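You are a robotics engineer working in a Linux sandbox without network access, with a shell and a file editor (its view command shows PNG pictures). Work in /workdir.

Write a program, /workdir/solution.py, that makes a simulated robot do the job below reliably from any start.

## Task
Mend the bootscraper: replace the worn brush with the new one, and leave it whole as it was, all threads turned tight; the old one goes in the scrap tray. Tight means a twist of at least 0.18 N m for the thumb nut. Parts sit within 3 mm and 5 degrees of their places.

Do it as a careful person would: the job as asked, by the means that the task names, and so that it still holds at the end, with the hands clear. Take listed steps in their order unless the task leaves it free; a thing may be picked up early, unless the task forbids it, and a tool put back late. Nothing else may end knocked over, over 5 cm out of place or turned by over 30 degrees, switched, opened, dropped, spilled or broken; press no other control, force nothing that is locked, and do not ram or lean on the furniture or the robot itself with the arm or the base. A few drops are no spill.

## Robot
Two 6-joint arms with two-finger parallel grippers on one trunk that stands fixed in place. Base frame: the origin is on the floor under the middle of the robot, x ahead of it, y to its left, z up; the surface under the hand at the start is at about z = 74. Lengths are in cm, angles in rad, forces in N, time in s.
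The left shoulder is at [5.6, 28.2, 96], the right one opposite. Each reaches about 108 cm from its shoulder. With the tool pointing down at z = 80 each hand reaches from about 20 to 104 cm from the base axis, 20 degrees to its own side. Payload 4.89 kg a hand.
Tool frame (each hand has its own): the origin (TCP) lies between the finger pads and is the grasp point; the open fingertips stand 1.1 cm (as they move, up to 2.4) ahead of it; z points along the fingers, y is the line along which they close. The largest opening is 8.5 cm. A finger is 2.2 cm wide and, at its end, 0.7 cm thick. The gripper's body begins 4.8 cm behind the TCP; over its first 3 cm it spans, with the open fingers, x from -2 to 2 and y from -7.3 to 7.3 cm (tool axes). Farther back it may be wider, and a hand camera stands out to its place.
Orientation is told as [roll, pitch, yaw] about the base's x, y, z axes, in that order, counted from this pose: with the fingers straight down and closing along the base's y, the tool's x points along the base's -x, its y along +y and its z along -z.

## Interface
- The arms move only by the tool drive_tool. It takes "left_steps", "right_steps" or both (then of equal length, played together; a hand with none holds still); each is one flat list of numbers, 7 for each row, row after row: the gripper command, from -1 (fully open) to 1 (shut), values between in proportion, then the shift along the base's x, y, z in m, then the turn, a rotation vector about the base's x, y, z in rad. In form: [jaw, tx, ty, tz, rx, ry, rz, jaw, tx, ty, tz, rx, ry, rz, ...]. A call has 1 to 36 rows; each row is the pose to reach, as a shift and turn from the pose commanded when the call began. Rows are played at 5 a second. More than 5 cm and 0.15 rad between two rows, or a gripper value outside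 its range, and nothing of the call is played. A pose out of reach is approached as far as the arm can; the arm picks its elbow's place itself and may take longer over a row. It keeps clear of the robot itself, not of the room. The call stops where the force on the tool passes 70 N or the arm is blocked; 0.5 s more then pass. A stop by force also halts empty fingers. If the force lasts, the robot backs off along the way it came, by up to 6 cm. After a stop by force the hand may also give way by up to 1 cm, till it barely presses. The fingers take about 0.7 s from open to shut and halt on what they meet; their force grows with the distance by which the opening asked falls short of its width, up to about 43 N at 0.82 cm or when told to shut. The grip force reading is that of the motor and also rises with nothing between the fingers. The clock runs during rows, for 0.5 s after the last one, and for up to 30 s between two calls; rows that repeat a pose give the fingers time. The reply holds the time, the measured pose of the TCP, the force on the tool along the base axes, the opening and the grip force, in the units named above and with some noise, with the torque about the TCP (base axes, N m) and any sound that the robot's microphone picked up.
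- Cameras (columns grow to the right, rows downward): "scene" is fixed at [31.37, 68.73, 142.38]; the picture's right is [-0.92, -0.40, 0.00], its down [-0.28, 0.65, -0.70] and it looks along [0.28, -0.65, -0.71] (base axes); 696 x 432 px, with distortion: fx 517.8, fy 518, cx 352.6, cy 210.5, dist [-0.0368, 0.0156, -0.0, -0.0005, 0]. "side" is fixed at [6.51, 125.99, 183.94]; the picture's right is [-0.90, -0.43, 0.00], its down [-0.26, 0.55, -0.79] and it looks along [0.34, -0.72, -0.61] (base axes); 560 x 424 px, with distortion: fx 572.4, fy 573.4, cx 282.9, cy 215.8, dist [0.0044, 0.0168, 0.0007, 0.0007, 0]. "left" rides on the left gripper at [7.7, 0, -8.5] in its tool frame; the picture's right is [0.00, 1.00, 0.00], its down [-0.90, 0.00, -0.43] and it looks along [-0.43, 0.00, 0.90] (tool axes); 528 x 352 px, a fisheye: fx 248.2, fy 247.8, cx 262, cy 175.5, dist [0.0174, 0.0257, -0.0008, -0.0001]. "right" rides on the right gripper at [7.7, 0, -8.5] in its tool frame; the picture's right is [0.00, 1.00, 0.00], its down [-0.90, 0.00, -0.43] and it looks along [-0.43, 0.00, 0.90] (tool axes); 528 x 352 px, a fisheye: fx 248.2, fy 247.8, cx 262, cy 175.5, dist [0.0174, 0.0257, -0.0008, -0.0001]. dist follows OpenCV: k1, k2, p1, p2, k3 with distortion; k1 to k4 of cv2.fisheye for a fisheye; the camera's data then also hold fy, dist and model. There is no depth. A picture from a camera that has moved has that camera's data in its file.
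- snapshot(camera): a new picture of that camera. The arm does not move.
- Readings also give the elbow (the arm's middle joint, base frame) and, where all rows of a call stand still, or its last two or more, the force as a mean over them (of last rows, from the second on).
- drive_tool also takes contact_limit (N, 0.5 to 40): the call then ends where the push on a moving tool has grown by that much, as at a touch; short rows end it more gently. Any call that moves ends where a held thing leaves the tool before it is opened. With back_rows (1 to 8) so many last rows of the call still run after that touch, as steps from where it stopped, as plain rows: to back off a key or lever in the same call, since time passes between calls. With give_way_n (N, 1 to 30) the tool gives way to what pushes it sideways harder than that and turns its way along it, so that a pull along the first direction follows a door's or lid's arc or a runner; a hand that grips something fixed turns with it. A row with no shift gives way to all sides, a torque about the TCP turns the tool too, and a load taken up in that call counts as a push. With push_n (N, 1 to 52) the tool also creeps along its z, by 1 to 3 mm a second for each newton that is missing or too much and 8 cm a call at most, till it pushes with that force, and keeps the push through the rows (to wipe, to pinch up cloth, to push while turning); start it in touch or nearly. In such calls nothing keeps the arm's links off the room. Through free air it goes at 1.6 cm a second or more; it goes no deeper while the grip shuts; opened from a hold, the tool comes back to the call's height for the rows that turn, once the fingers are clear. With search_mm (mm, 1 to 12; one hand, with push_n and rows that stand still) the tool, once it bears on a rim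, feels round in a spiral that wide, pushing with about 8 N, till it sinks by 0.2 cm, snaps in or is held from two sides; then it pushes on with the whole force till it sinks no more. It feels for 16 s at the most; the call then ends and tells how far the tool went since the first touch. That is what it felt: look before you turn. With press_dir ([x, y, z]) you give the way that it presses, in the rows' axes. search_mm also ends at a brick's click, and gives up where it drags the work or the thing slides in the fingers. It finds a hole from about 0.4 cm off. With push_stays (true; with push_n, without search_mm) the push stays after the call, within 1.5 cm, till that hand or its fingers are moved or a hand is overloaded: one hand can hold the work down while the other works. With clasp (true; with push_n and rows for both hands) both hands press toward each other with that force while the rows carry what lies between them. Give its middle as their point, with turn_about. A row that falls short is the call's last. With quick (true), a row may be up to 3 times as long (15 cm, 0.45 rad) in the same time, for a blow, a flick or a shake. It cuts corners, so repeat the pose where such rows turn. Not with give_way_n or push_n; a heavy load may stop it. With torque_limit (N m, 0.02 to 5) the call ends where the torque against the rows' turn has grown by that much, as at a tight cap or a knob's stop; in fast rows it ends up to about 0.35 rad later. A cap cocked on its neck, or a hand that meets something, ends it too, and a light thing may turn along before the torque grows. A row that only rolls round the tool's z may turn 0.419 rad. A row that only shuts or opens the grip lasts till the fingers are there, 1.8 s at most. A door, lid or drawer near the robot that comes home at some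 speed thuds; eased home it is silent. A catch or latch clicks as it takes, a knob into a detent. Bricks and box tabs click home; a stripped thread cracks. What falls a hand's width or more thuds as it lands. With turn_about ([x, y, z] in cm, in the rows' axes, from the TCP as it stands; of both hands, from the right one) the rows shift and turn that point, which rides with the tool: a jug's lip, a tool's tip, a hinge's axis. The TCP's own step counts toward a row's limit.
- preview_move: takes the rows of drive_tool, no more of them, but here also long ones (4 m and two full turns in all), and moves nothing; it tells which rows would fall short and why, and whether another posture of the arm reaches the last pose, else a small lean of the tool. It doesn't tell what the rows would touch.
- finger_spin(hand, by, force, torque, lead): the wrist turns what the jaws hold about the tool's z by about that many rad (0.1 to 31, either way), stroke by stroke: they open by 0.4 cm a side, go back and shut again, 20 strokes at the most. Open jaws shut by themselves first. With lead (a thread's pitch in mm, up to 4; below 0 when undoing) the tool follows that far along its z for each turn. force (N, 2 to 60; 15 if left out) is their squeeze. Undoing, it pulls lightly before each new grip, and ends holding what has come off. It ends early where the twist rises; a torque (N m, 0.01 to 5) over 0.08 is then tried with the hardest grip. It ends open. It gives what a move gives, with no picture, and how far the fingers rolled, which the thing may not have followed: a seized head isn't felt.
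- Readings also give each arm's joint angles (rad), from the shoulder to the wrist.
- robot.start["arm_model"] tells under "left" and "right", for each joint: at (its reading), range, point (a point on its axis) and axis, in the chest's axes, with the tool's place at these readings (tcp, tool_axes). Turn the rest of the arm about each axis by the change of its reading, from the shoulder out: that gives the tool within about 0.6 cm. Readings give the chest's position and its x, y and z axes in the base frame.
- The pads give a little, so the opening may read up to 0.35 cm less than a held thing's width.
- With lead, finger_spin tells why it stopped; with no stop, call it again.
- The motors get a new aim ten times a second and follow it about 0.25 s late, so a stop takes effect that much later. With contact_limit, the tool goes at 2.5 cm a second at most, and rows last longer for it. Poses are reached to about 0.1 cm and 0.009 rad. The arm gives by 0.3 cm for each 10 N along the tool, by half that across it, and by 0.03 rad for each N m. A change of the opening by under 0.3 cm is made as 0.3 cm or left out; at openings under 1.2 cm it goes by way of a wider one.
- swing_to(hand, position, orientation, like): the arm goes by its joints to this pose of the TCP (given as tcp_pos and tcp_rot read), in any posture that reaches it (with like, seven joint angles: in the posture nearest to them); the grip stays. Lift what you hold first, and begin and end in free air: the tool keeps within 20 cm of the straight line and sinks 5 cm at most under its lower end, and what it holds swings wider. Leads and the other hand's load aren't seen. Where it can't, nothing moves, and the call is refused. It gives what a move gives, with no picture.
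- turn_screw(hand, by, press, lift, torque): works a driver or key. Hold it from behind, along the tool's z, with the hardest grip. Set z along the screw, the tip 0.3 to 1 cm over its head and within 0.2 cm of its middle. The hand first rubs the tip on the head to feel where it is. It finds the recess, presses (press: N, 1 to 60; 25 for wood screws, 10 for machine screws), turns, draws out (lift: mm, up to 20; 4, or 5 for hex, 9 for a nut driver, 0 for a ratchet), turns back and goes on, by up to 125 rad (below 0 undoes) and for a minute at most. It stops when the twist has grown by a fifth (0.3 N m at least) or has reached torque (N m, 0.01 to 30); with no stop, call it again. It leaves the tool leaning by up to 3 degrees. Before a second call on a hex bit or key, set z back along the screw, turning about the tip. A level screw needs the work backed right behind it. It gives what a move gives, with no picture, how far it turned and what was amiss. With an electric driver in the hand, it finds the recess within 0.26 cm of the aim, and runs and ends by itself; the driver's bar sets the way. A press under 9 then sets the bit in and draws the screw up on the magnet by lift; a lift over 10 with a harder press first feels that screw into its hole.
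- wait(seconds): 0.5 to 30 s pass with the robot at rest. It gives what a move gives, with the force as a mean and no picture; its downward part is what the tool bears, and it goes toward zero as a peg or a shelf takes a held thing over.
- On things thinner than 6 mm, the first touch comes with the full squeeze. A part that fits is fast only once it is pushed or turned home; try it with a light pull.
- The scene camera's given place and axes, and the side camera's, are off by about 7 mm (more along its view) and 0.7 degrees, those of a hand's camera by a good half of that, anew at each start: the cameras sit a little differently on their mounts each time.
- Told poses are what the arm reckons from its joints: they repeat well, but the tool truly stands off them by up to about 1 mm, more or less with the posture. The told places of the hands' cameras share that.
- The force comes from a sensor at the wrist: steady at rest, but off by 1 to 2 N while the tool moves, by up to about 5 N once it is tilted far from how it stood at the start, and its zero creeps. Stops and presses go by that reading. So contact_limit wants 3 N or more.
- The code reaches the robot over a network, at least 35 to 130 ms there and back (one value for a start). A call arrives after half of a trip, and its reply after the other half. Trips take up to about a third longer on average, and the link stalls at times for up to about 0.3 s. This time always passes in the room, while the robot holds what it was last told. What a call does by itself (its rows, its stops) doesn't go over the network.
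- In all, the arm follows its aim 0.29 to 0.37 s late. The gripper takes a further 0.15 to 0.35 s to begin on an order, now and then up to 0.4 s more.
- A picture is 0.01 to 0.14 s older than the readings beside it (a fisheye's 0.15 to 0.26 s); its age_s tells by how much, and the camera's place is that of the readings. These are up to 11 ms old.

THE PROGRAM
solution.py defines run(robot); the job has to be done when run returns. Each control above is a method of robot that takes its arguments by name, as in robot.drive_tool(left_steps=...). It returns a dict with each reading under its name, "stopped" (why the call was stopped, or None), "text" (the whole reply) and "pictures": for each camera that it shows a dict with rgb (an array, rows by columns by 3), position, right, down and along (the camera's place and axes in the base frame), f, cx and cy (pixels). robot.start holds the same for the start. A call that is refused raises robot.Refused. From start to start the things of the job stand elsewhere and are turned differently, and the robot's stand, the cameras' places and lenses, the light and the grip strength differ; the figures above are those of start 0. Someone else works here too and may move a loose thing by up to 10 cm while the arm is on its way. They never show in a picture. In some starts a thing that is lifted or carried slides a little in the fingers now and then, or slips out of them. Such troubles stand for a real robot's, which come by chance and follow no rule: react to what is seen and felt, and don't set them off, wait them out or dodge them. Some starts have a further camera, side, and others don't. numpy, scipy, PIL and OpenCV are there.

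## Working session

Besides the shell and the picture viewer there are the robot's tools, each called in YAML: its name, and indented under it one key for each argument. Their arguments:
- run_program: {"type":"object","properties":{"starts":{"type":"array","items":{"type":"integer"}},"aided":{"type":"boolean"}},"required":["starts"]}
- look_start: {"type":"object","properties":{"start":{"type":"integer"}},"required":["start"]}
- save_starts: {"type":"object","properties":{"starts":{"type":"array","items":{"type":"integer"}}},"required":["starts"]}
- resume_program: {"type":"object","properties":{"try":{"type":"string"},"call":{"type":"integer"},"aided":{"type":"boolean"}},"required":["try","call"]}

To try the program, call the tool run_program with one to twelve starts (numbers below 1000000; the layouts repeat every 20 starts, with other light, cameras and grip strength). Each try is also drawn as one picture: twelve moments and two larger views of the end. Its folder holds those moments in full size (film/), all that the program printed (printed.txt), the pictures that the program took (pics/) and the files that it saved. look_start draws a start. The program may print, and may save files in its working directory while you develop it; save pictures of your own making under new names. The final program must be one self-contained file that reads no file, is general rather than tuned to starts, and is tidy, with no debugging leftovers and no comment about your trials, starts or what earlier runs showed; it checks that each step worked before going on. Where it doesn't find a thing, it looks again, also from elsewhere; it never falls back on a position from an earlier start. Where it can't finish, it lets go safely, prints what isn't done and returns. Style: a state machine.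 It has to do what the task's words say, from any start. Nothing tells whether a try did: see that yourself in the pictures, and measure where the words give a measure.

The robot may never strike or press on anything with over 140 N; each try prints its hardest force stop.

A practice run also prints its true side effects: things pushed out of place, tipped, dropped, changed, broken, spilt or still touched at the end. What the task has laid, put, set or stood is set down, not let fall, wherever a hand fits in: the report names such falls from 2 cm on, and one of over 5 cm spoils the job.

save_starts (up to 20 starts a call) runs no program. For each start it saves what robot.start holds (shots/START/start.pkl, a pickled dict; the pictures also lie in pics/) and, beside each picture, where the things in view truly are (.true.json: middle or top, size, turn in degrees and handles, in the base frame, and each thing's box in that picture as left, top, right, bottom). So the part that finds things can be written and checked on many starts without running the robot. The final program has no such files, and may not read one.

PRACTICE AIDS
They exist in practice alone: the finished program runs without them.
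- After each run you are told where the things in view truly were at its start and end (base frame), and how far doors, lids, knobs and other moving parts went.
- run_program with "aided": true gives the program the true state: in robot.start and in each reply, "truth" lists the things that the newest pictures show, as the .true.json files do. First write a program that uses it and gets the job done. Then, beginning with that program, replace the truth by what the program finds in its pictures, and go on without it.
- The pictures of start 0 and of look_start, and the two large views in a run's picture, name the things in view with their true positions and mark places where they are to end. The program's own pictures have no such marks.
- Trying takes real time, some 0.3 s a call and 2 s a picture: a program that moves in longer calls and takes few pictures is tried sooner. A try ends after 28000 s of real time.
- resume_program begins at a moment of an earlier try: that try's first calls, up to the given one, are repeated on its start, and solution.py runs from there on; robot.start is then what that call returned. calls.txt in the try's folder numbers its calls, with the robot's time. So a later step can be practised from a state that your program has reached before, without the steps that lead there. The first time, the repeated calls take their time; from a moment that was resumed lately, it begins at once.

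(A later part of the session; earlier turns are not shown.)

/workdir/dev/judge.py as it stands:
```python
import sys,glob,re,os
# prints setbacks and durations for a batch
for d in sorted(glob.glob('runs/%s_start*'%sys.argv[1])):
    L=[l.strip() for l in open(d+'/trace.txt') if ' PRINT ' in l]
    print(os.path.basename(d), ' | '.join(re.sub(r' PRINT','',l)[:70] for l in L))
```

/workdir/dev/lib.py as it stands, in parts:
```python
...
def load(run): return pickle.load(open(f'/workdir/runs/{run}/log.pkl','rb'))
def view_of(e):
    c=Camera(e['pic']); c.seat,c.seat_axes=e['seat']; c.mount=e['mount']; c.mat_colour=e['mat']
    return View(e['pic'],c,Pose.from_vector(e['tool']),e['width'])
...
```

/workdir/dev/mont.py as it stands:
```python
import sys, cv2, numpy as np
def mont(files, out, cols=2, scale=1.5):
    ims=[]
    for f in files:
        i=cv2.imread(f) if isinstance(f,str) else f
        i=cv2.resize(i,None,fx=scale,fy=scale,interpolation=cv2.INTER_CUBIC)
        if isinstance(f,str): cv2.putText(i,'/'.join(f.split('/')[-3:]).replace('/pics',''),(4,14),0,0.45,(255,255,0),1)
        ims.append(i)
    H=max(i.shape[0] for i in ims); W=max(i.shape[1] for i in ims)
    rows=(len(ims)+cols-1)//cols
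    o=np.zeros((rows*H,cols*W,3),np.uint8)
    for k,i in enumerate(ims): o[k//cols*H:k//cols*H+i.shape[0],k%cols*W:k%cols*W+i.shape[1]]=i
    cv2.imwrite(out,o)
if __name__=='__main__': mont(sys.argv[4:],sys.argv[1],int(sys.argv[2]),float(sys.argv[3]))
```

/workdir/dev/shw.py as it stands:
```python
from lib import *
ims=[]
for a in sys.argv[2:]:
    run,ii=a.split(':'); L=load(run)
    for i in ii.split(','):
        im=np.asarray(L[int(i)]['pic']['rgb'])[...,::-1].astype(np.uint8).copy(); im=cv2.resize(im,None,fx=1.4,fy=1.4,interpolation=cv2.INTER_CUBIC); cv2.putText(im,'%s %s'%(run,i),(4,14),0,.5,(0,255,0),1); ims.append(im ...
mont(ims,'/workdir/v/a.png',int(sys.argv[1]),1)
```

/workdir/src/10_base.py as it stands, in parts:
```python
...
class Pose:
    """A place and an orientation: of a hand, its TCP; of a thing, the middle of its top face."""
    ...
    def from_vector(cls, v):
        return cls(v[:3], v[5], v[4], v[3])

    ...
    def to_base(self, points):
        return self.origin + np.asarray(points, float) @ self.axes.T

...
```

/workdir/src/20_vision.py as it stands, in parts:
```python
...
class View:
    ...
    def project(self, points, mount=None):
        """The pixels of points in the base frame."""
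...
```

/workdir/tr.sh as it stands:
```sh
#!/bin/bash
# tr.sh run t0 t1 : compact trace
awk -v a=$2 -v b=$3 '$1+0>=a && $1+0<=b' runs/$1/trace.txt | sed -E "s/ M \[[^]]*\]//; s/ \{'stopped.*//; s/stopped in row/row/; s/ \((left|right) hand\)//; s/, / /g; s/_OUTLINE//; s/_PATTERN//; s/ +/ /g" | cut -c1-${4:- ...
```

run_program:
  starts: [100,102,106,108,112,116,125,130]
  aided: true

```text
start 100: the program ran to its end; ended at 2561 s after 1430 calls; force stops 0; side effects: none; picture: runs/030_start100/film.png
truly, at the start (base frame, cm): scraper frame middle [60.2, 5.3, 79.8], turned -98.0 degrees; new brush middle [58.1, -24.5, 76.6], turned -123.0 degrees; thumb nut middle [58.6, -6.1, 79.0], turned -98.0 degrees; worn brush middle [60.2, 5.3, 78.6], turned -98.0 degrees; scrap tray top [64.1, 34.0, 75.0], turned -2.0 degrees; scrap tray middle [64.1, 34.0, 75.9], turned -2.0 degrees; scraper kit board middle [63.4, 8.0, 74.3], turned -92.0 degrees
truly, at the end (base frame, cm): scraper frame middle [60.2, 5.3, 79.8], turned -98.0 degrees; new brush middle [58.1, -24.5, 76.6], turned -123.0 degrees; thumb nut middle [46.0, -3.5, 74.8], turned 107.0 degrees; worn brush middle [60.2, 5.3, 78.6], turned -98.0 degrees; scrap tray top [64.1, 34.0, 75.0], turned -2.0 degrees; scrap tray middle [64.1, 34.0, 75.9], turned -2.0 degrees; scraper kit board middle [63.4, 8.0, 74.3], turned -92.0 degrees
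 -12.7  -1.8]
1327 shape 0.50 tilt 180 true 0 [ 10.8 -12.7  -1.8]
1365 shape 0.49 tilt 180 true 0 [ 10.8 -12.7  -1.8]
1396 shape 0.50 tilt 180 true 0 [ 10.8 -12.7  -1.8]
1396 look_at_nut_to_remove: the nut wasn't found
1429 shape 0.50 tilt 180 true 0 [ 10.8 -12.7  -1.8]
1461 shape 0.50 tilt 180 true 0 [ 10.8 -12.7  -1.8]
1491 shape 0.50 tilt 180 true 0 [ 10.8 -12.7  -1.8]
1529 shape 0.50 tilt 180 true 0 [ 10.8 -12.7  -1.8]
1560 shape 0.49 tilt 180 true 0 [ 10.8 -12.7  -1.8]
1560 look_at_nut_to_remove: the nut wasn't found
1594 shape 0.47 tilt 180 true 0 [ 10.8 -12.7  -1.8]
1626 shape 0.51 tilt 180 true 0 [ 10.8 -12.7  -1.8]
1657 shape 0.49 tilt 180 true 0 [ 10.8 -12.7  -1.8]
1695 shape 0.50 tilt 180 true 0 [ 10.8 -12.7  -1.8]
1726 shape 0.49 tilt 180 true 0 [ 10.8 -12.7  -1.8]
1726 look_at_nut_to_remove: the nut wasn't found
1759 shape 0.50 tilt 180 true 0 [ 10.8 -12.7  -1.8]
1791 shape 0.50 tilt 180 true 0 [ 10.8 -12.7  -1.8]
1822 shape 0.50 tilt 180 true 0 [ 10.8 -12.7  -1.8]
1860 shape 0.47 tilt 180 true 0 [ 10.8 -12.7  -1.8]
1890 shape 0.47 tilt 180 true 0 [ 10.8 -12.7  -1.8]
1890 look_at_nut_to_remove: the nut wasn't found
1924 shape 0.51 tilt 180 true 0 [ 10.8 -12.7  -1.8]
1956 shape 0.50 tilt 180 true 0 [ 10.8 -12.7  -1.8]
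1987 shape 0.50 tilt 180 true 0 [ 10.8 -12.7  -1.8]
2025 shape 0.50 tilt 180 true 0 [ 10.8 -12.7  -1.8]
2056 shape 0.50 tilt 180 true 0 [ 10.8 -12.7  -1.8]
2056 look_at_nut_to_remove: the nut wasn't found
2089 shape 0.51 tilt 180 true 0 [ 10.8 -12.7  -1.8]
2121 shape 0.50 tilt 180 true 0 [ 10.8 -12.7  -1.8]
2152 shape 0.48 tilt 180 true 0 [ 10.8 -12.7  -1.8]
2190 shape 0.49 tilt 180 true 0 [ 10.8 -12.7  -1.8]
2221 shape 0.50 tilt 180 true 0 [ 10.8 -12.7  -1.8]
2221 look_at_nut_to_remove: the nut wasn't found
2254 shape 0.51 tilt 180 true 0 [ 10.8 -12.7  -1.8]
2286 shape 0.50 tilt 180 true 0 [ 10.8 -12.7  -1.8]
2317 shape 0.50 tilt 180 true 0 [ 10.8 -12.7  -1.8]
2355 shape 0.49 tilt 180 true 0 [ 10.8 -12.7  -1.8]
2386 shape 0.48 tilt 180 true 0 [ 10.8 -12.7  -1.8]
2386 look_at_nut_to_remove: the nut wasn't found
2419 shape 0.50 tilt 180 true 0 [ 10.8 -12.7  -1.8]
2450 shape 0.49 tilt 180 true 0 [ 10.8 -12.7  -1.8]
2482 shape 0.51 tilt 180 true 0 [ 10.8 -12.7  -1.8]
2519 shape 0.49 tilt 180 true 0 [ 10.8 -12.7  -1.8]
2550 shape 0.51 tilt 180 true 0 [ 10.8 -12.7  -1.8]
2550 look_at_nut_to_remove: the nut wasn't found
2561 Not done: the worn brush isn't in the tray; the new brush isn't fitted; the nut isn't tightened on the new brush

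start 102: the program ran to its end; ended at 524 s after 192 calls; force stops 0; side effects: none; picture: runs/030_start102/film.png
truly, at the start (base frame, cm): scraper frame middle [59.0, -9.1, 79.8], turned -93.0 degrees; new brush middle [54.2, -31.2, 76.6], turned -176.0 degrees; thumb nut middle [58.4, -20.5, 79.0], turned -93.0 degrees; worn brush middle [59.0, -9.1, 78.6], turned -93.0 degrees; scrap tray top [59.9, 20.9, 75.0], turned 0.0 degrees; scrap tray middle [59.9, 20.9, 75.9], turned 0.0 degrees; scraper kit board middle [59.8, -5.1, 74.3], turned -90.0 degrees
truly, at the end (base frame, cm): scraper frame middle [59.0, -9.1, 79.8], turned -93.0 degrees; new brush middle [54.2, -31.2, 76.6], turned -176.0 degrees; thumb nut middle [64.7, -19.1, 77.4], turned -167.0 degrees; worn brush middle [59.0, -9.1, 78.6], turned -93.0 degrees; scrap tray top [59.9, 20.9, 75.0], turned 0.0 degrees; scrap tray middle [59.9, 20.9, 75.9], turned 0.0 degrees; scraper kit board middle [59.8, -5.1, 74.3], turned -90.0 degrees
316 shape 0.86 tilt 0 true 0 [12.2 -6.2  0.8]
356 TOPPLED
384 shape 0.88 tilt 0 true 0 [10.5  6.5  0.8]
429 TOPPLED
457 shape 0.86 tilt 0 true 0 [9.1 6.1 0.8]
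485 topple: the right hand lost what it held
513 shape 0.86 tilt 0 true 0 [9.7 6.3 0.8]
524 Not done: the worn brush isn't in the tray; the new brush isn't fitted; the nut isn't tightened on the new brush

start 106: the program ran to its end; ended at 597 s after 177 calls; force stops 0; side effects: none; picture: runs/030_start106/film.png
truly, at the start (base frame, cm): scraper frame middle [58.4, -6.8, 79.8], turned -81.0 degrees; new brush middle [57.1, -26.9, 76.6], turned -2.0 degrees; thumb nut middle [60.3, -18.2, 79.0], turned -81.0 degrees; worn brush middle [58.4, -6.8, 78.6], turned -81.0 degrees; scrap tray top [58.6, 24.1, 75.0], turned -2.0 degrees; scrap tray middle [58.6, 24.1, 75.9], turned -2.0 degrees; scraper kit board middle [57.8, -1.9, 74.3], turned -92.0 degrees; scraper leaflet middle [89.2, 7.0, 87.3], turned -100.0 degrees
truly, at the end (base frame, cm): scraper frame middle [58.4, -6.8, 79.8], turned -81.0 degrees; new brush middle [57.1, -26.9, 76.6], turned -2.0 degrees; thumb nut middle [53.9, -16.5, 77.4], turned 88.0 degrees; worn brush middle [58.4, -6.8, 78.6], turned -81.0 degrees; scrap tray top [58.6, 24.1, 75.0], turned -2.0 degrees; scrap tray middle [58.6, 24.1, 75.9], turned -2.0 degrees; scraper kit board middle [57.8, -1.9, 74.3], turned -92.0 degrees; scraper leaflet middle [89.2, 7.0, 87.3], turned -100.0 degrees
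444 shape 0.76 tilt 0 true 0 [12.6 -6.1  0.8]
484 TOPPLED
513 shape 0.87 tilt 0 true 0 [ 8.8 -6.   0.8]
521 topple: the nut isn't where it should be
549 shape 0.88 tilt 0 true 0 [ 8.8 -6.   0.8]
558 topple: the nut isn't where it should be
586 shape 0.86 tilt 0 true 0 [ 8.8 -6.   0.8]
597 Not done: the worn brush isn't in the tray; the new brush isn't fitted; the nut isn't tightened on the new brush

start 108: the program ran to its end; ended at 565 s after 203 calls; force stops 0; side effects: none; picture: runs/030_start108/film.png
truly, at the start (base frame, cm): scraper frame middle [50.8, -14.9, 79.8], turned -90.0 degrees; new brush middle [48.9, -39.7, 76.6], turned 29.0 degrees; thumb nut middle [50.8, -26.4, 79.0], turned -90.0 degrees; worn brush middle [50.8, -14.9, 78.6], turned -90.0 degrees; scrap tray top [53.5, 13.1, 75.0], turned 2.0 degrees; scrap tray middle [53.5, 13.1, 75.9], turned 2.0 degrees; scraper kit board middle [54.6, -12.9, 74.3], turned -88.0 degrees; scraper leaflet middle [85.9, -10.1, 87.3], turned -88.0 degrees
truly, at the end (base frame, cm): scraper frame middle [50.8, -15.0, 79.8], turned -90.0 degrees; new brush middle [48.9, -39.7, 76.6], turned 29.0 degrees; thumb nut middle [45.5, -24.6, 77.4], turned 132.0 degrees; worn brush middle [50.8, -14.9, 78.6], turned -90.0 degrees; scrap tray top [53.5, 13.1, 75.0], turned 2.0 degrees; scrap tray middle [53.5, 13.1, 75.9], turned 2.0 degrees; scraper kit board middle [54.6, -12.9, 74.3], turned -88.0 degrees; scraper leaflet middle [85.9, -10.1, 87.3], turned -88.0 degrees
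329 shape 0.85 tilt 0 true 0 [12.5 -6.2  0.8]
372 TOPPLED
405 shape 0.86 tilt 0 true 0 [ 9.1 -5.7  0.8]
437 TOPPLED
467 shape 0.83 tilt 0 true 0 [10.1 -4.8  0.8]
524 TOPPLED
553 shape 0.86 tilt 0 true 0 [ 9.7 -5.4  0.8]
565 Not done: the worn brush isn't in the tray; the new brush isn't fitted; the nut isn't tightened on the new brush

start 112: the program ran to its end; ended at 546 s after 198 calls; force stops 0; side effects: none; picture: runs/030_start112/film.png
truly, at the start (base frame, cm): scraper frame middle [58.3, -4.4, 79.8], turned -91.0 degrees; new brush middle [58.7, -35.4, 76.6], turned -153.0 degrees; thumb nut middle [58.1, -15.9, 79.0], turned -91.0 degrees; worn brush middle [58.3, -4.4, 78.6], turned -91.0 degrees; scrap tray top [62.7, 17.9, 75.0], turned 1.0 degrees; scrap tray middle [62.7, 17.9, 75.9], turned 1.0 degrees; scraper kit board middle [63.2, -8.1, 74.3], turned -89.0 degrees
truly, at the end (base frame, cm): scraper frame middle [58.3, -4.4, 79.8], turned -91.0 degrees; new brush middle [58.7, -35.4, 76.6], turned -153.0 degrees; thumb nut middle [63.6, -13.9, 77.4], turned -110.0 degrees; worn brush middle [58.3, -4.4, 78.6], turned -91.0 degrees; scrap tray top [62.7, 17.9, 75.0], turned 1.0 degrees; scrap tray middle [62.7, 17.9, 75.9], turned 1.0 degrees; scraper kit board middle [63.2, -8.1, 74.3], turned -89.0 degrees
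338 shape 0.87 tilt 0 true 0 [12.3 -6.2  0.8]
379 TOPPLED
411 shape 0.84 tilt 0 true 0 [8.9 6.  0.8]
442 TOPPLED
471 shape 0.85 tilt 0 true 0 [8.9 5.2 0.8]
502 TOPPLED
534 shape 0.84 tilt 0 true 0 [9.3 5.4 0.8]
545 Not done: the worn brush isn't in the tray; the new brush isn't fitted; the nut isn't tightened on the new brush

start 116: the program ran to its end; ended at 539 s after 168 calls; force stops 0; side effects: none; picture: runs/030_start116/film.png
truly, at the start (base frame, cm): scraper frame middle [59.6, -6.3, 79.8], turned -86.0 degrees; new brush middle [50.9, -37.4, 76.6], turned 98.0 degrees; thumb nut middle [60.4, -17.8, 79.0], turned -86.0 degrees; worn brush middle [59.6, -6.3, 78.6], turned -86.0 degrees; scrap tray top [59.3, 20.0, 75.0], turned -1.0 degrees; scrap tray middle [59.3, 20.0, 75.9], turned -1.0 degrees; scraper leaflet middle [89.3, -12.2, 87.3], turned -93.0 degrees; scraper kit board middle [58.9, -6.0, 74.3], turned -91.0 degrees
truly, at the end (base frame, cm): scraper frame middle [59.6, -6.3, 79.8], turned -86.0 degrees; new brush middle [50.9, -37.4, 76.6], turned 98.0 degrees; thumb nut middle [55.1, -15.6, 77.4], turned 14.0 degrees; worn brush middle [59.6, -6.3, 78.6], turned -86.0 degrees; scrap tray top [59.3, 20.0, 75.0], turned -1.0 degrees; scrap tray middle [59.3, 20.0, 75.9], turned -1.0 degrees; scraper kit board middle [58.9, -6.0, 74.3], turned -91.0 degrees; scraper leaflet middle [89.3, -12.2, 87.3], turned -93.0 degrees
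381 shape 0.82 tilt 0 true 0 [12.5 -6.2  0.8]
421 TOPPLED
449 shape 0.84 tilt 0 true 0 [ 9.  -5.1  0.8]
466 topple: the right hand met something
488 shape 0.84 tilt 0 true 0 [ 9.  -5.1  0.8]
504 topple: the right hand met something
528 shape 0.84 tilt 0 true 0 [ 9.  -5.1  0.8]
538 Not done: the worn brush isn't in the tray; the new brush isn't fitted; the nut isn't tightened on the new brush

start 125: the program ran to its end; ended at 418 s after 121 calls; force stops 0; side effects: none; picture: runs/030_start125/film.png
truly, at the start (base frame, cm): scraper frame middle [82.6, -6.3, 79.8], turned -85.0 degrees; new brush middle [74.5, -31.1, 76.6], turned -6.0 degrees; thumb nut middle [83.6, -17.8, 79.0], turned -85.0 degrees; worn brush middle [82.6, -6.3, 78.6], turned -85.0 degrees; scrap tray top [79.6, 17.4, 75.0], turned 0.0 degrees; scrap tray middle [79.6, 17.4, 75.9], turned 0.0 degrees
truly, at the end (base frame, cm): scraper frame middle [82.6, -6.3, 79.8], turned -85.0 degrees; new brush middle [74.5, -31.1, 76.6], turned -6.0 degrees; thumb nut middle [88.1, -15.9, 77.4], turned 142.0 degrees; worn brush middle [82.6, -6.3, 78.6], turned -85.0 degrees; scrap tray top [79.6, 17.4, 75.0], turned 0.0 degrees; scrap tray middle [79.6, 17.4, 75.9], turned 0.0 degrees
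351 shape 0.82 tilt 0 true 0 [12.4 -6.2  0.8]
393 TOPPLED
394 look_at_nut_to_remove: the right hand fell short
398 look_at_nut_to_remove: the right hand fell short
399 look_at_nut_to_remove: the right hand fell short
400 look_at_nut_to_remove: the right hand fell short
401 look_at_nut_to_remove: the right hand fell short
402 look_at_nut_to_remove: the right hand fell short
403 look_at_nut_to_remove: the right hand fell short
404 look_at_nut_to_remove: the right hand fell short
405 look_at_nut_to_remove: the right hand fell short
406 look_at_nut_to_remove: the right hand fell short
407 look_at_nut_to_remove: the right hand fell short
408 look_at_nut_to_remove: the right hand fell short
409 look_at_nut_to_remove: the right hand fell short
410 look_at_nut_to_remove: the right hand fell short
412 park: the right hand fell short
418 Not done: the worn brush isn't in the tray; the new brush isn't fitted; the nut isn't tightened on the new brush

start 130: the program ran to its end; ended at 527 s after 174 calls; force stops 0; side effects: none; picture: runs/030_start130/film.png
truly, at the start (base frame, cm): scraper frame middle [63.8, -7.0, 79.8], turned -85.0 degrees; new brush middle [65.4, -36.4, 76.6], turned -174.0 degrees; thumb nut middle [64.9, -18.5, 79.0], turned -85.0 degrees; worn brush middle [63.8, -7.0, 78.6], turned -85.0 degrees; scrap tray top [66.6, 23.9, 75.0], turned 2.0 degrees; scrap tray middle [66.6, 23.9, 75.9], turned 2.0 degrees; scraper kit board middle [67.7, -2.1, 74.3], turned -88.0 degrees
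truly, at the end (base frame, cm): scraper frame middle [63.8, -7.0, 79.8], turned -85.0 degrees; new brush middle [65.4, -36.4, 76.6], turned -174.0 degrees; thumb nut middle [70.6, -15.1, 77.4], turned 153.0 degrees; worn brush middle [63.8, -7.0, 78.6], turned -85.0 degrees; scrap tray top [66.6, 23.9, 75.0], turned 2.0 degrees; scrap tray middle [66.6, 23.9, 75.9], turned 2.0 degrees; scraper kit board middle [67.7, -2.1, 74.3], turned -88.0 degrees
358 shape 0.87 tilt 0 true 0 [12.4 -6.1  0.8]
399 TOPPLED
427 shape 0.86 tilt 0 true 0 [8.7 6.  0.8]
444 topple: the nut isn't where it should be
479 shape 0.86 tilt 0 true 0 [8.7 6.  0.8]
487 topple: the nut isn't where it should be
515 shape 0.88 tilt 0 true 0 [8.7 6.  0.8]
526 Not done: the worn brush isn't in the tray; the new brush isn't fitted; the nut isn't tightened on the new brush
```

```bash
cd /workdir
python3 dev/judge.py 030 2>/dev/null | head -0; grep PRINT runs/030_start100/trace.txt | head -12; echo; ./tr.sh 030_start125 385 399 170 | head -24; echo; ./tr.sh 030_start116 449 467 170 | head -24
```

```text
 321.5 PRINT shape 0.86 tilt 0 true 0 [12.7 -6.1  0.8]
 357.0 PRINT topple: the right hand lost what it held
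 389.4 PRINT shape 0.85 tilt 90 true 90 [11.8 -5.9  1.4]
 411.7 PRINT stand_nut_up: the right hand lost what it held
 445.5 PRINT shape 0.50 tilt 180 true 0 [ 10.8 -12.7  -1.8]
 477.4 PRINT shape 0.50 tilt 180 true 0 [ 10.8 -12.7  -1.8]
 508.2 PRINT shape 0.49 tilt 180 true 0 [ 10.8 -12.7  -1.8]
 546.1 PRINT shape 0.50 tilt 180 true 0 [ 10.8 -12.7  -1.8]
 576.7 PRINT shape 0.47 tilt 180 true 0 [ 10.8 -12.7  -1.8]
 576.7 PRINT look_at_nut_to_remove: the nut wasn't found
 609.7 PRINT shape 0.50 tilt 180 true 0 [ 10.8 -12.7  -1.8]
 641.5 PRINT shape 0.50 tilt 180 true 0 [ 10.8 -12.7  -1.8]

 387.5 #100 drive r 10 [89.34 -18.23 81.29] [-0.003 1.002 -1.259] F [-0.8 -0.7 0.9] w 2.67 40.9 
 388.8 #101 drive r 2 [89.32 -18.21 80.74] [-0.003 1.0 -1.258] F [-0.4 -0.2 1.3] w 2.67 40.3 
 390.8 #102 drive r 3 [89.32 -18.22 80.74] [-0.003 1.0 -1.258] F [-0.4 0.0 1.8] w 4.44 0.0 
 393.5 #103 drive r 9 [90.33 -21.44 82.92] [-0.003 1.0 -1.258] F [-0.9 0.6 1.5] w 4.44 0.0 
 393.5 PRINT TOPPLED
 393.5 >> look_at_nut_to_remove
 393.5 > find right nut
 394.9 #104 drive r 4 [90.11 -21.43 88.39] [0.005 0.997 -1.258] F [-0.3 0.1 2.2] w 4.44 0.0 
 394.9 PRINT look_at_nut_to_remove: the right hand fell short
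 394.9 >> look_at_nut_to_remove
 394.9 > find right nut
 396.2 #105 drive r 2 [90.09 -21.44 89.47] [0.009 0.997 -1.258] F [0.0 -0.3 1.4] w 4.44 0.0 
 398.0 #106 drive r 15 [90.09 -21.44 89.47] [0.009 0.997 -1.258] F [-0.1 -0.1 1.5] w 8.48 0.1 
 398.0 PRINT look_at_nut_to_remove: the right hand fell short
 398.0 >> look_at_nut_to_remove
 398.0 > find right nut
 399.0 #107 drive r 15 [89.95 -21.38 89.48] [0.01 0.994 -1.25] F [-0.9 -0.5 1.6] w 8.48 0.0 
 399.0 PRINT look_at_nut_to_remove: the right hand fell short
 399.0 >> look_at_nut_to_remove
 399.0 > find right nut

 449.8 look 29 right [57.17 -12.29 89.54 | -0.3 -0.2 -120.49]
 449.8 shape 0.84 [55.08 -15.62 78.20 | 0.0 0.0 93.97] tilt 0
 449.8 PRINT shape 0.84 tilt 0 true 0 [ 9. -5.1 0.8]
 449.8 fit BOARD 0.96 [59.51 -6.38 76.60 | 0.0 0.0 -86.32] moved [0.06 -0.11 -0.00 | -0.0 0.0 -0.29] 
 449.8 > straddle_nut
 454.4 #121 drive r 17 [56.1 -14.06 89.54] [0.002 0.0 -0.117] F [-0.5 0.5 0.6] w 4.17 0.0 
 458.3 #122 drive r 16 [55.1 -15.65 89.5] [0.003 -0.004 1.64] F [-0.4 0.7 0.2] w 4.17 0.1 
 462.1 #123 drive r 9 co6 [55.1 -15.63 82.19] [0.003 -0.004 1.639] F [-0.6 0.3 -0.4] w 4.17 0.1 
 463.1 look 30 right [55.11 -15.63 82.21 | 0.2 -0.2 93.91]
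 463.1 search NUT 0.91 [54.78 -15.72 78.20 | 0.0 0.0 93.97]
 463.1 best NUT 0.98 n1 [55.08 -15.49 78.12 | -0.3 0.4 93.97] moved [0.13 -0.02 -0.08 | -0.3 0.4 -0.00]
 466.0 #126 drive r 12 co5 [55.14 -15.49 79.82] [0.002 -0.004 1.639] F [0.5 0.2 0.9] w 4.17 0.1 row 11: TOUCH
 466.0 PRINT topple: the right hand met something
 466.0 >> look_at_nut_to_remove
 466.0 > find right nut
```

```bash
cd /workdir && ./tr.sh 030_start106 513 522 170 | head -12; echo; ./tr.sh 030_start130 427 445 170 | head -24; echo;  ./tr.sh 030_start102 470 490 170 | head -24
```

```text
 513.3 look 31 right [56.03 -13.22 89.50 | 0.0 -0.1 -121.07]
 513.3 shape 0.87 [53.84 -16.49 78.20 | 0.0 0.0 99.37] tilt 0
 513.3 PRINT shape 0.87 tilt 0 true 0 [ 8.8 -6. 0.8]
 513.3 fit BOARD 0.95 [58.40 -6.79 76.60 | 0.0 0.0 -80.88] moved [-0.02 0.01 0.00 | -0.0 0.0 -0.25] 
 513.3 > straddle_nut
 516.6 #132 drive r 10 [54.11 -17.03 89.52] [0.003 0.003 -1.145] F [-0.9 0.2 -0.1] w 4.25 0.1 
 520.4 #133 drive r 9 co6 [54.12 -17.0 82.24] [0.003 0.003 -1.147] F [0.0 -0.2 0.6] w 4.25 0.1 
 521.5 look 32 right [54.11 -17.01 82.25 | 0.2 0.2 -65.72]
 521.5 search NUT 0.59 [55.34 -16.49 78.20 | 0.0 0.0 99.37]
 521.5 best NUT 0.33 n9 [55.94 -17.15 77.14 | 0.0 0.0 99.37] moved [-1.00 -1.97 -1.06 | 0.0 0.0 -0.00]
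 521.5 PRINT topple: the nut isn't where it should be
 521.5 >> look_at_nut_to_remove

 427.7 look 29 right [72.82 -11.93 89.48 | 0.2 -0.1 -123.59]
 427.7 shape 0.86 [70.60 -15.17 78.20 | 0.0 0.0 95.51] tilt 0
 427.7 PRINT shape 0.86 tilt 0 true 0 [8.7 6. 0.8]
 427.7 fit BOARD 0.84 [63.86 -7.10 76.60 | 0.0 0.0 -84.72] moved [0.05 0.05 0.00 | 0.0 0.0 -0.23] 
 427.7 > straddle_nut
 430.8 #121 drive r 9 [70.78 -15.75 89.48] [0.002 0.002 -1.213] F [0.1 0.1 -0.3] w 4.2 0.1 
 434.6 #122 drive r 9 co6 [70.81 -15.72 82.24] [0.002 0.002 -1.213] F [0.3 0.1 0.2] w 4.2 0.0 
 435.6 look 30 right [70.81 -15.72 82.25 | 0.1 0.1 -69.50]
 435.6 search NUT 0.76 [70.20 -14.87 78.20 | 0.0 0.0 95.51]
 435.6 best NUT 0.65 n9 [70.63 -15.33 77.65 | 0.4 0.2 95.51] moved [-0.17 -0.01 -0.55 | 0.4 0.2 0.00]
 439.2 #125 drive r 12 co5 [70.85 -15.93 79.22] [0.002 0.002 -1.213] F [0.2 0.1 -0.4] w 4.2 0.0 
 441.1 #126 drive r 3 [70.84 -15.93 79.22] [0.002 0.002 -1.213] F [0.1 0.1 -0.3] w 2.64 39.2 
 441.1 > carry_nut [70.94 -17.63 78.20 | 0.0 0.0 -106.98]
 443.5 #127 drive r 9 co12 [70.85 -15.92 82.89] [0.002 0.002 -1.213] F [0.1 0.2 -0.8] w 2.64 38.8 
 444.6 TRUTH thumb nut [70.6 -15.1 81.1] 153.0 0
 444.6 look 31 right [70.85 -15.92 82.88 | 0.1 0.1 -69.50]
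 444.6 search NUT 0.73 [71.04 -14.96 81.89 | 0.0 0.0 -69.50]
 444.6 best NUT 0.53 n9 [70.43 -14.72 82.55 | 0.2 -0.1 -69.50] moved [-0.67 0.03 0.66 | 0.1 -0.3 -0.00]
 444.6 PRINT topple: the nut isn't where it should be

 470.4 look 39 right [64.51 -18.53 82.20 | 0.1 -0.2 71.62]
 470.4 search NUT 0.92 [64.43 -18.64 78.20 | 0.0 0.0 86.93]
 470.4 best NUT 1.00 n1 [64.65 -18.47 78.14 | 0.1 0.2 86.93] moved [0.07 -0.11 -0.06 | 0.1 0.2 -0.00]
 473.7 #164 drive r 12 co5 [64.63 -18.49 79.23] [0.002 -0.004 1.258] F [-0.6 0.1 0.2] w 4.16 0.0 
 476.0 #165 drive r 3 [64.63 -18.49 79.24] [-0.005 0.003 1.258] F [-0.3 0.1 0.4] w 2.68 29.5 
 476.0 > carry_nut [64.59 -21.23 78.20 | 0.0 0.0 -113.58]
 478.5 #166 drive r 9 co12 [64.64 -18.49 82.9] [-0.005 0.002 1.258] F [-0.7 0.6 -1.2] w 2.68 30.1 
 479.6 TRUTH thumb nut [64.6 -18.5 81.1] -130.0 1
 479.6 look 40 right [64.63 -18.49 82.90 | -0.3 0.2 72.08]
 479.6 search NUT 0.68 [65.04 -19.09 81.90 | 0.0 0.0 72.08]
 479.6 best NUT 0.94 n1 [64.67 -18.55 81.92 | -0.5 0.1 72.08] moved [-0.05 -0.04 0.02 | -0.2 -0.0 0.00]
 485.0 #169 drive r 22 co6 [64.63 -19.39 89.54] [0.0 -0.004 0.204] F [-0.7 0.5 0.0] w 0.0 23.8 row 17: the held thing left the tool {'heard': 'thud' 'stopped in row 17 (r
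 485.0 PRINT topple: the right hand lost what it held
 486.9 #170 drive r 3 [64.62 -19.39 89.54] [0.0 -0.004 0.204] F [-0.5 0.2 -0.1] w 1.48 0.1 
 486.9 >> look_at_nut_to_remove
 486.9 > find right nut
 489.1 #171 drive r 4 [60.66 -20.27 98.96] [-0.002 -0.002 0.204] F [0.1 0.4 -0.6] w 8.48 0.2 
```

```bash
cd /workdir && ./tr.sh 030_start100 335 415 170 | grep -v "search\|look \|best" | head -50; cd dev; python3 shw.py 2 030_start106:32 030_start130:30,31 030_start116:30
```

```text
 337.9 #89 drive r 12 co5 [52.25 -6.12 79.23] [0.004 -0.002 1.428] F [-1.0 0.6 -0.3] w 4.14 0.0 
 339.7 #90 drive r 3 [52.27 -6.12 79.16] [0.004 -0.002 1.428] F [-0.6 0.6 0.2] w 2.7 32.9 
 339.7 > carry_nut [53.34 -4.79 78.20 | -0.0 0.0 -110.42]
 342.2 #91 drive r 9 co12 [52.22 -6.06 82.91] [0.004 -0.002 1.428] F [-0.4 0.6 -0.4] w 2.7 32.5 
 343.4 TRUTH thumb nut [52.2 -6.2 81.2] -100.0 0
 347.8 #94 drive r 15 co6 [52.79 -5.49 82.97] [0.0 0.004 -0.25] F [-0.6 0.4 -0.6] w 2.7 32.8 
 351.5 #95 drive r 15 co6 [53.29 -4.87 83.01] [-0.004 0.0 -1.927] F [-0.3 0.3 -0.4] w 2.7 32.5 
 352.6 TRUTH thumb nut [53.3 -4.7 81.3] 68.0 0
 354.0 #98 drive r 2 [53.29 -4.74 83.06] [-0.004 0.0 -1.925] F [-0.9 0.3 -1.1] w 2.7 32.9 
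 354.0 hold [0.02 0.06 -1.15 | 0.0 0.0 0.00]
 357.0 #99 drive r 10 [52.92 -5.7 81.28] [-0.007 1.073 -1.937] F [2.1 5.5 -2.9] w 0.0 26.7 row 10: the held thing left the tool
 357.0 PRINT topple: the right hand lost what it held
 358.8 #100 drive r 3 [52.92 -5.7 81.27] [-0.007 1.073 -1.937] F [1.9 5.6 -2.8] w 1.48 0.1 
 358.8 >> look_at_nut_to_remove
 358.8 > find right nut
 360.4 #101 drive r 4 [52.93 -5.7 89.48] [-0.009 1.072 -1.939] F [1.8 5.4 -3.2] w 1.48 0.1 
 364.2 #102 drive r 15 [52.39 -7.23 94.58] [0.0 0.495 -0.248] F [-2.4 0.6 -0.6] w 8.51 0.1 
 367.8 #103 drive r 14 [51.95 -8.55 99.0] [-0.002 0.0 1.22] F [-1.0 0.9 -0.5] w 8.51 0.0 
 368.9 TRUTH thumb nut [52.6 -5.5 78.0] 154.0 90
 373.1 #106 drive r 15 [56.27 -6.93 89.45] [0.005 -0.001 2.791] F [-1.1 0.3 0.3] w 8.51 0.1 
 378.1 #109 drive r 15 [51.14 -9.34 89.52] [-0.003 0.0 1.222] F [-0.6 0.7 -0.5] w 8.51 0.1 
 383.2 #112 drive r 15 [48.8 -4.21 89.53] [-0.002 0.0 -0.349] F [-0.3 1.1 0.0] w 8.51 0.0 
 388.2 #115 drive r 15 [53.95 -1.84 89.48] [-0.004 0.002 -1.918] F [-0.9 0.3 0.1] w 8.51 0.0 
 389.4 shape 0.85 [52.42 -5.76 78.20 | 0.0 0.0 60.00] tilt 90
 389.4 PRINT shape 0.85 tilt 90 true 90 [11.8 -5.9 1.4]
 389.4 fit BOARD 1.00 [60.16 5.18 76.60 | 0.0 0.0 -98.36] moved [0.16 0.01 -0.00 | -0.0 0.0 -0.03] 
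 389.4 > straddle_nut
 393.4 #118 drive r 13 [52.71 -4.56 89.49] [0.003 0.0 -0.377] F [-0.8 0.8 0.1] w 4.22 0.0 
 396.8 #119 drive r 13 [51.66 -7.05 89.52] [0.003 -0.004 1.044] F [-0.5 1.3 0.4] w 4.22 0.0 
 400.6 #120 drive r 9 co6 [51.68 -7.06 82.18] [0.003 -0.353 1.044] F [0.7 2.3 -1.2] w 4.22 0.1 
 403.8 #121 drive r 12 co5 [52.24 -6.15 79.38] [0.003 -0.353 1.044] F [0.3 2.2 -0.9] w 4.22 0.1 
 403.8 >> lay_nut_aside
 405.8 #122 drive r 3 [52.24 -6.15 79.39] [0.002 -0.353 1.044] F [0.2 2.2 -0.8] w 2.7 33.1 
 405.8 >> stand_nut_up
 405.8 > carry_nut [52.26 -5.94 78.20 | 0.0 0.0 -98.33]
 408.4 #123 drive r 9 co12 [52.18 -6.18 83.16] [-0.002 0.003 1.045] F [-0.3 0.5 -0.3] w 2.7 32.9 
 411.7 #124 drive r 13 co6 [52.23 -6.12 83.09] [-0.001 0.002 -0.335] F [-1.0 0.6 0.0] w 0.0 23.1 row 13: the held thing left the tool
 411.7 PRINT stand_nut_up: the right hand lost what it held
 413.5 #125 drive r 3 [52.23 -6.13 83.09] [-0.001 0.002 -0.335] F [-0.7 0.6 -0.2] w 1.48 0.1 
 413.5 >> look_at_nut_to_remove
 413.5 > find right nut
```

View /workdir/v/a.png

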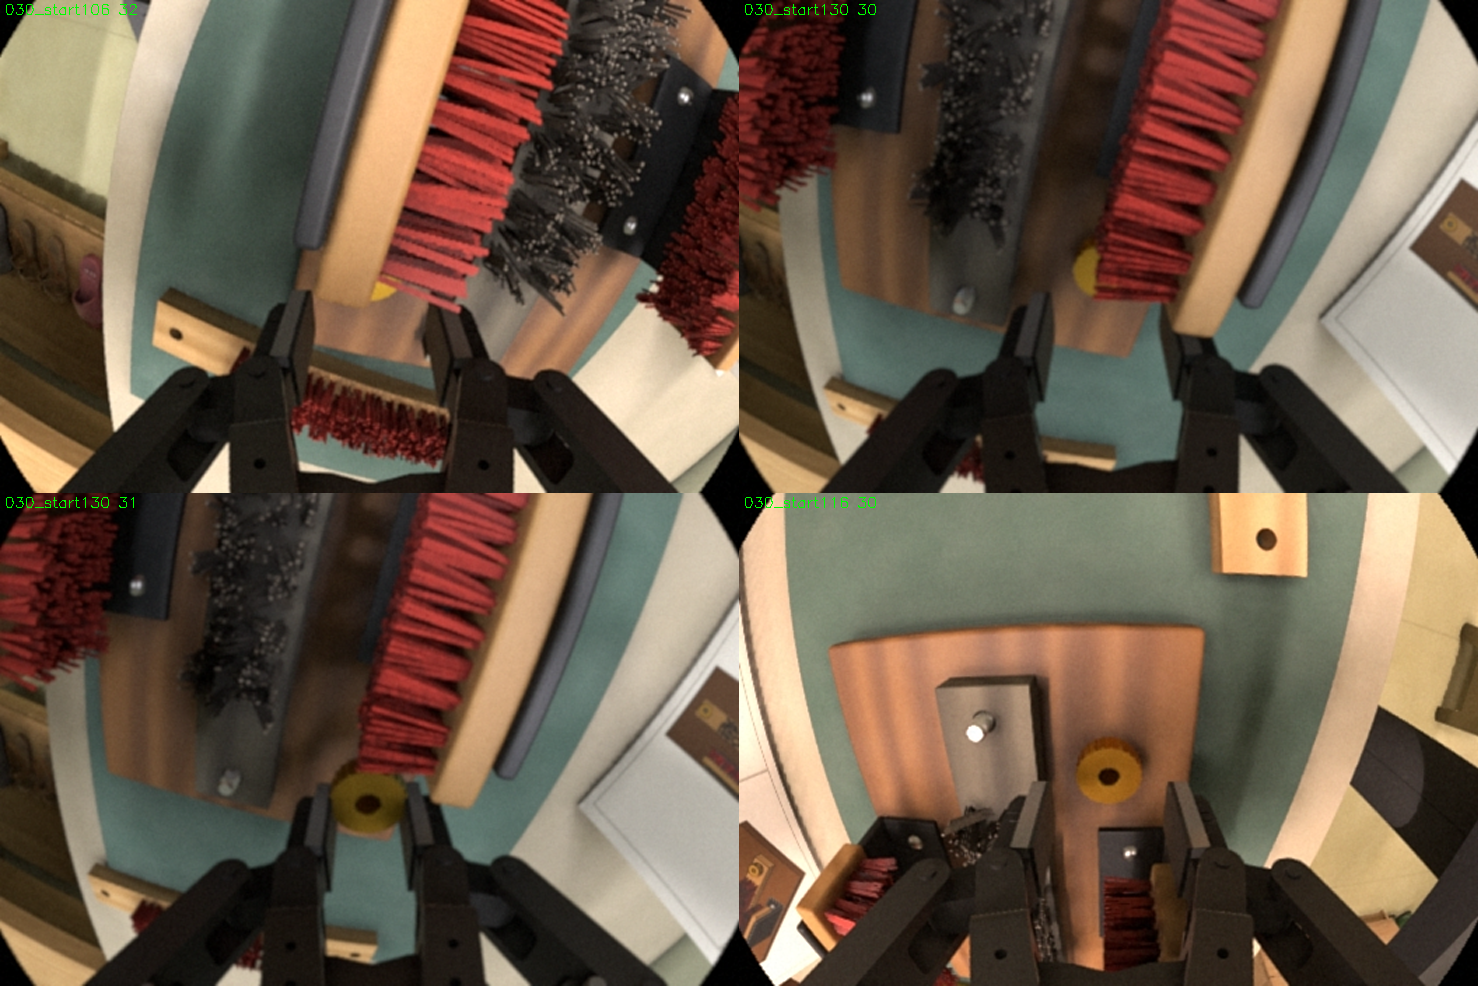

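```bash
cd /workdir/dev && python3 - <<'E'
from lib import *
ims=[]
for run,i in (('030_start106',32),('030_start130',30),('030_start116',27),('030_start116',28)):
    e=load(run)[i]; v=view_of(e); fr=Pose.from_vector(e['frame'])
    im=cv2.resize(np.asarray(e['pic']['rgb'])[...,::-1].astype(np.uint8),None,fx=2,fy=2,interpolation=cv2.INTER_CUBIC)
    for u,col in ((6.3,(0,255,0)),(7.0,(255,255,0))):
        for s in (1,-1):
            P=np.array([(u,s*w,8.4) for w in np.linspace(4.6,8.6,17)]+[(u,s*w,0.2) for w in np.linspace(4.6,8.6,9)])
            for x,y in v.project(fr.to_base(P)): cv2.circle(im,(int((x+.5)*2),int((y+.5)*2)),1,col,-1)
    ims.append(im[100:620,230:930])
mont(ims,'/workdir/v/a.png',2,1)
E
```

```text
(no output)
```

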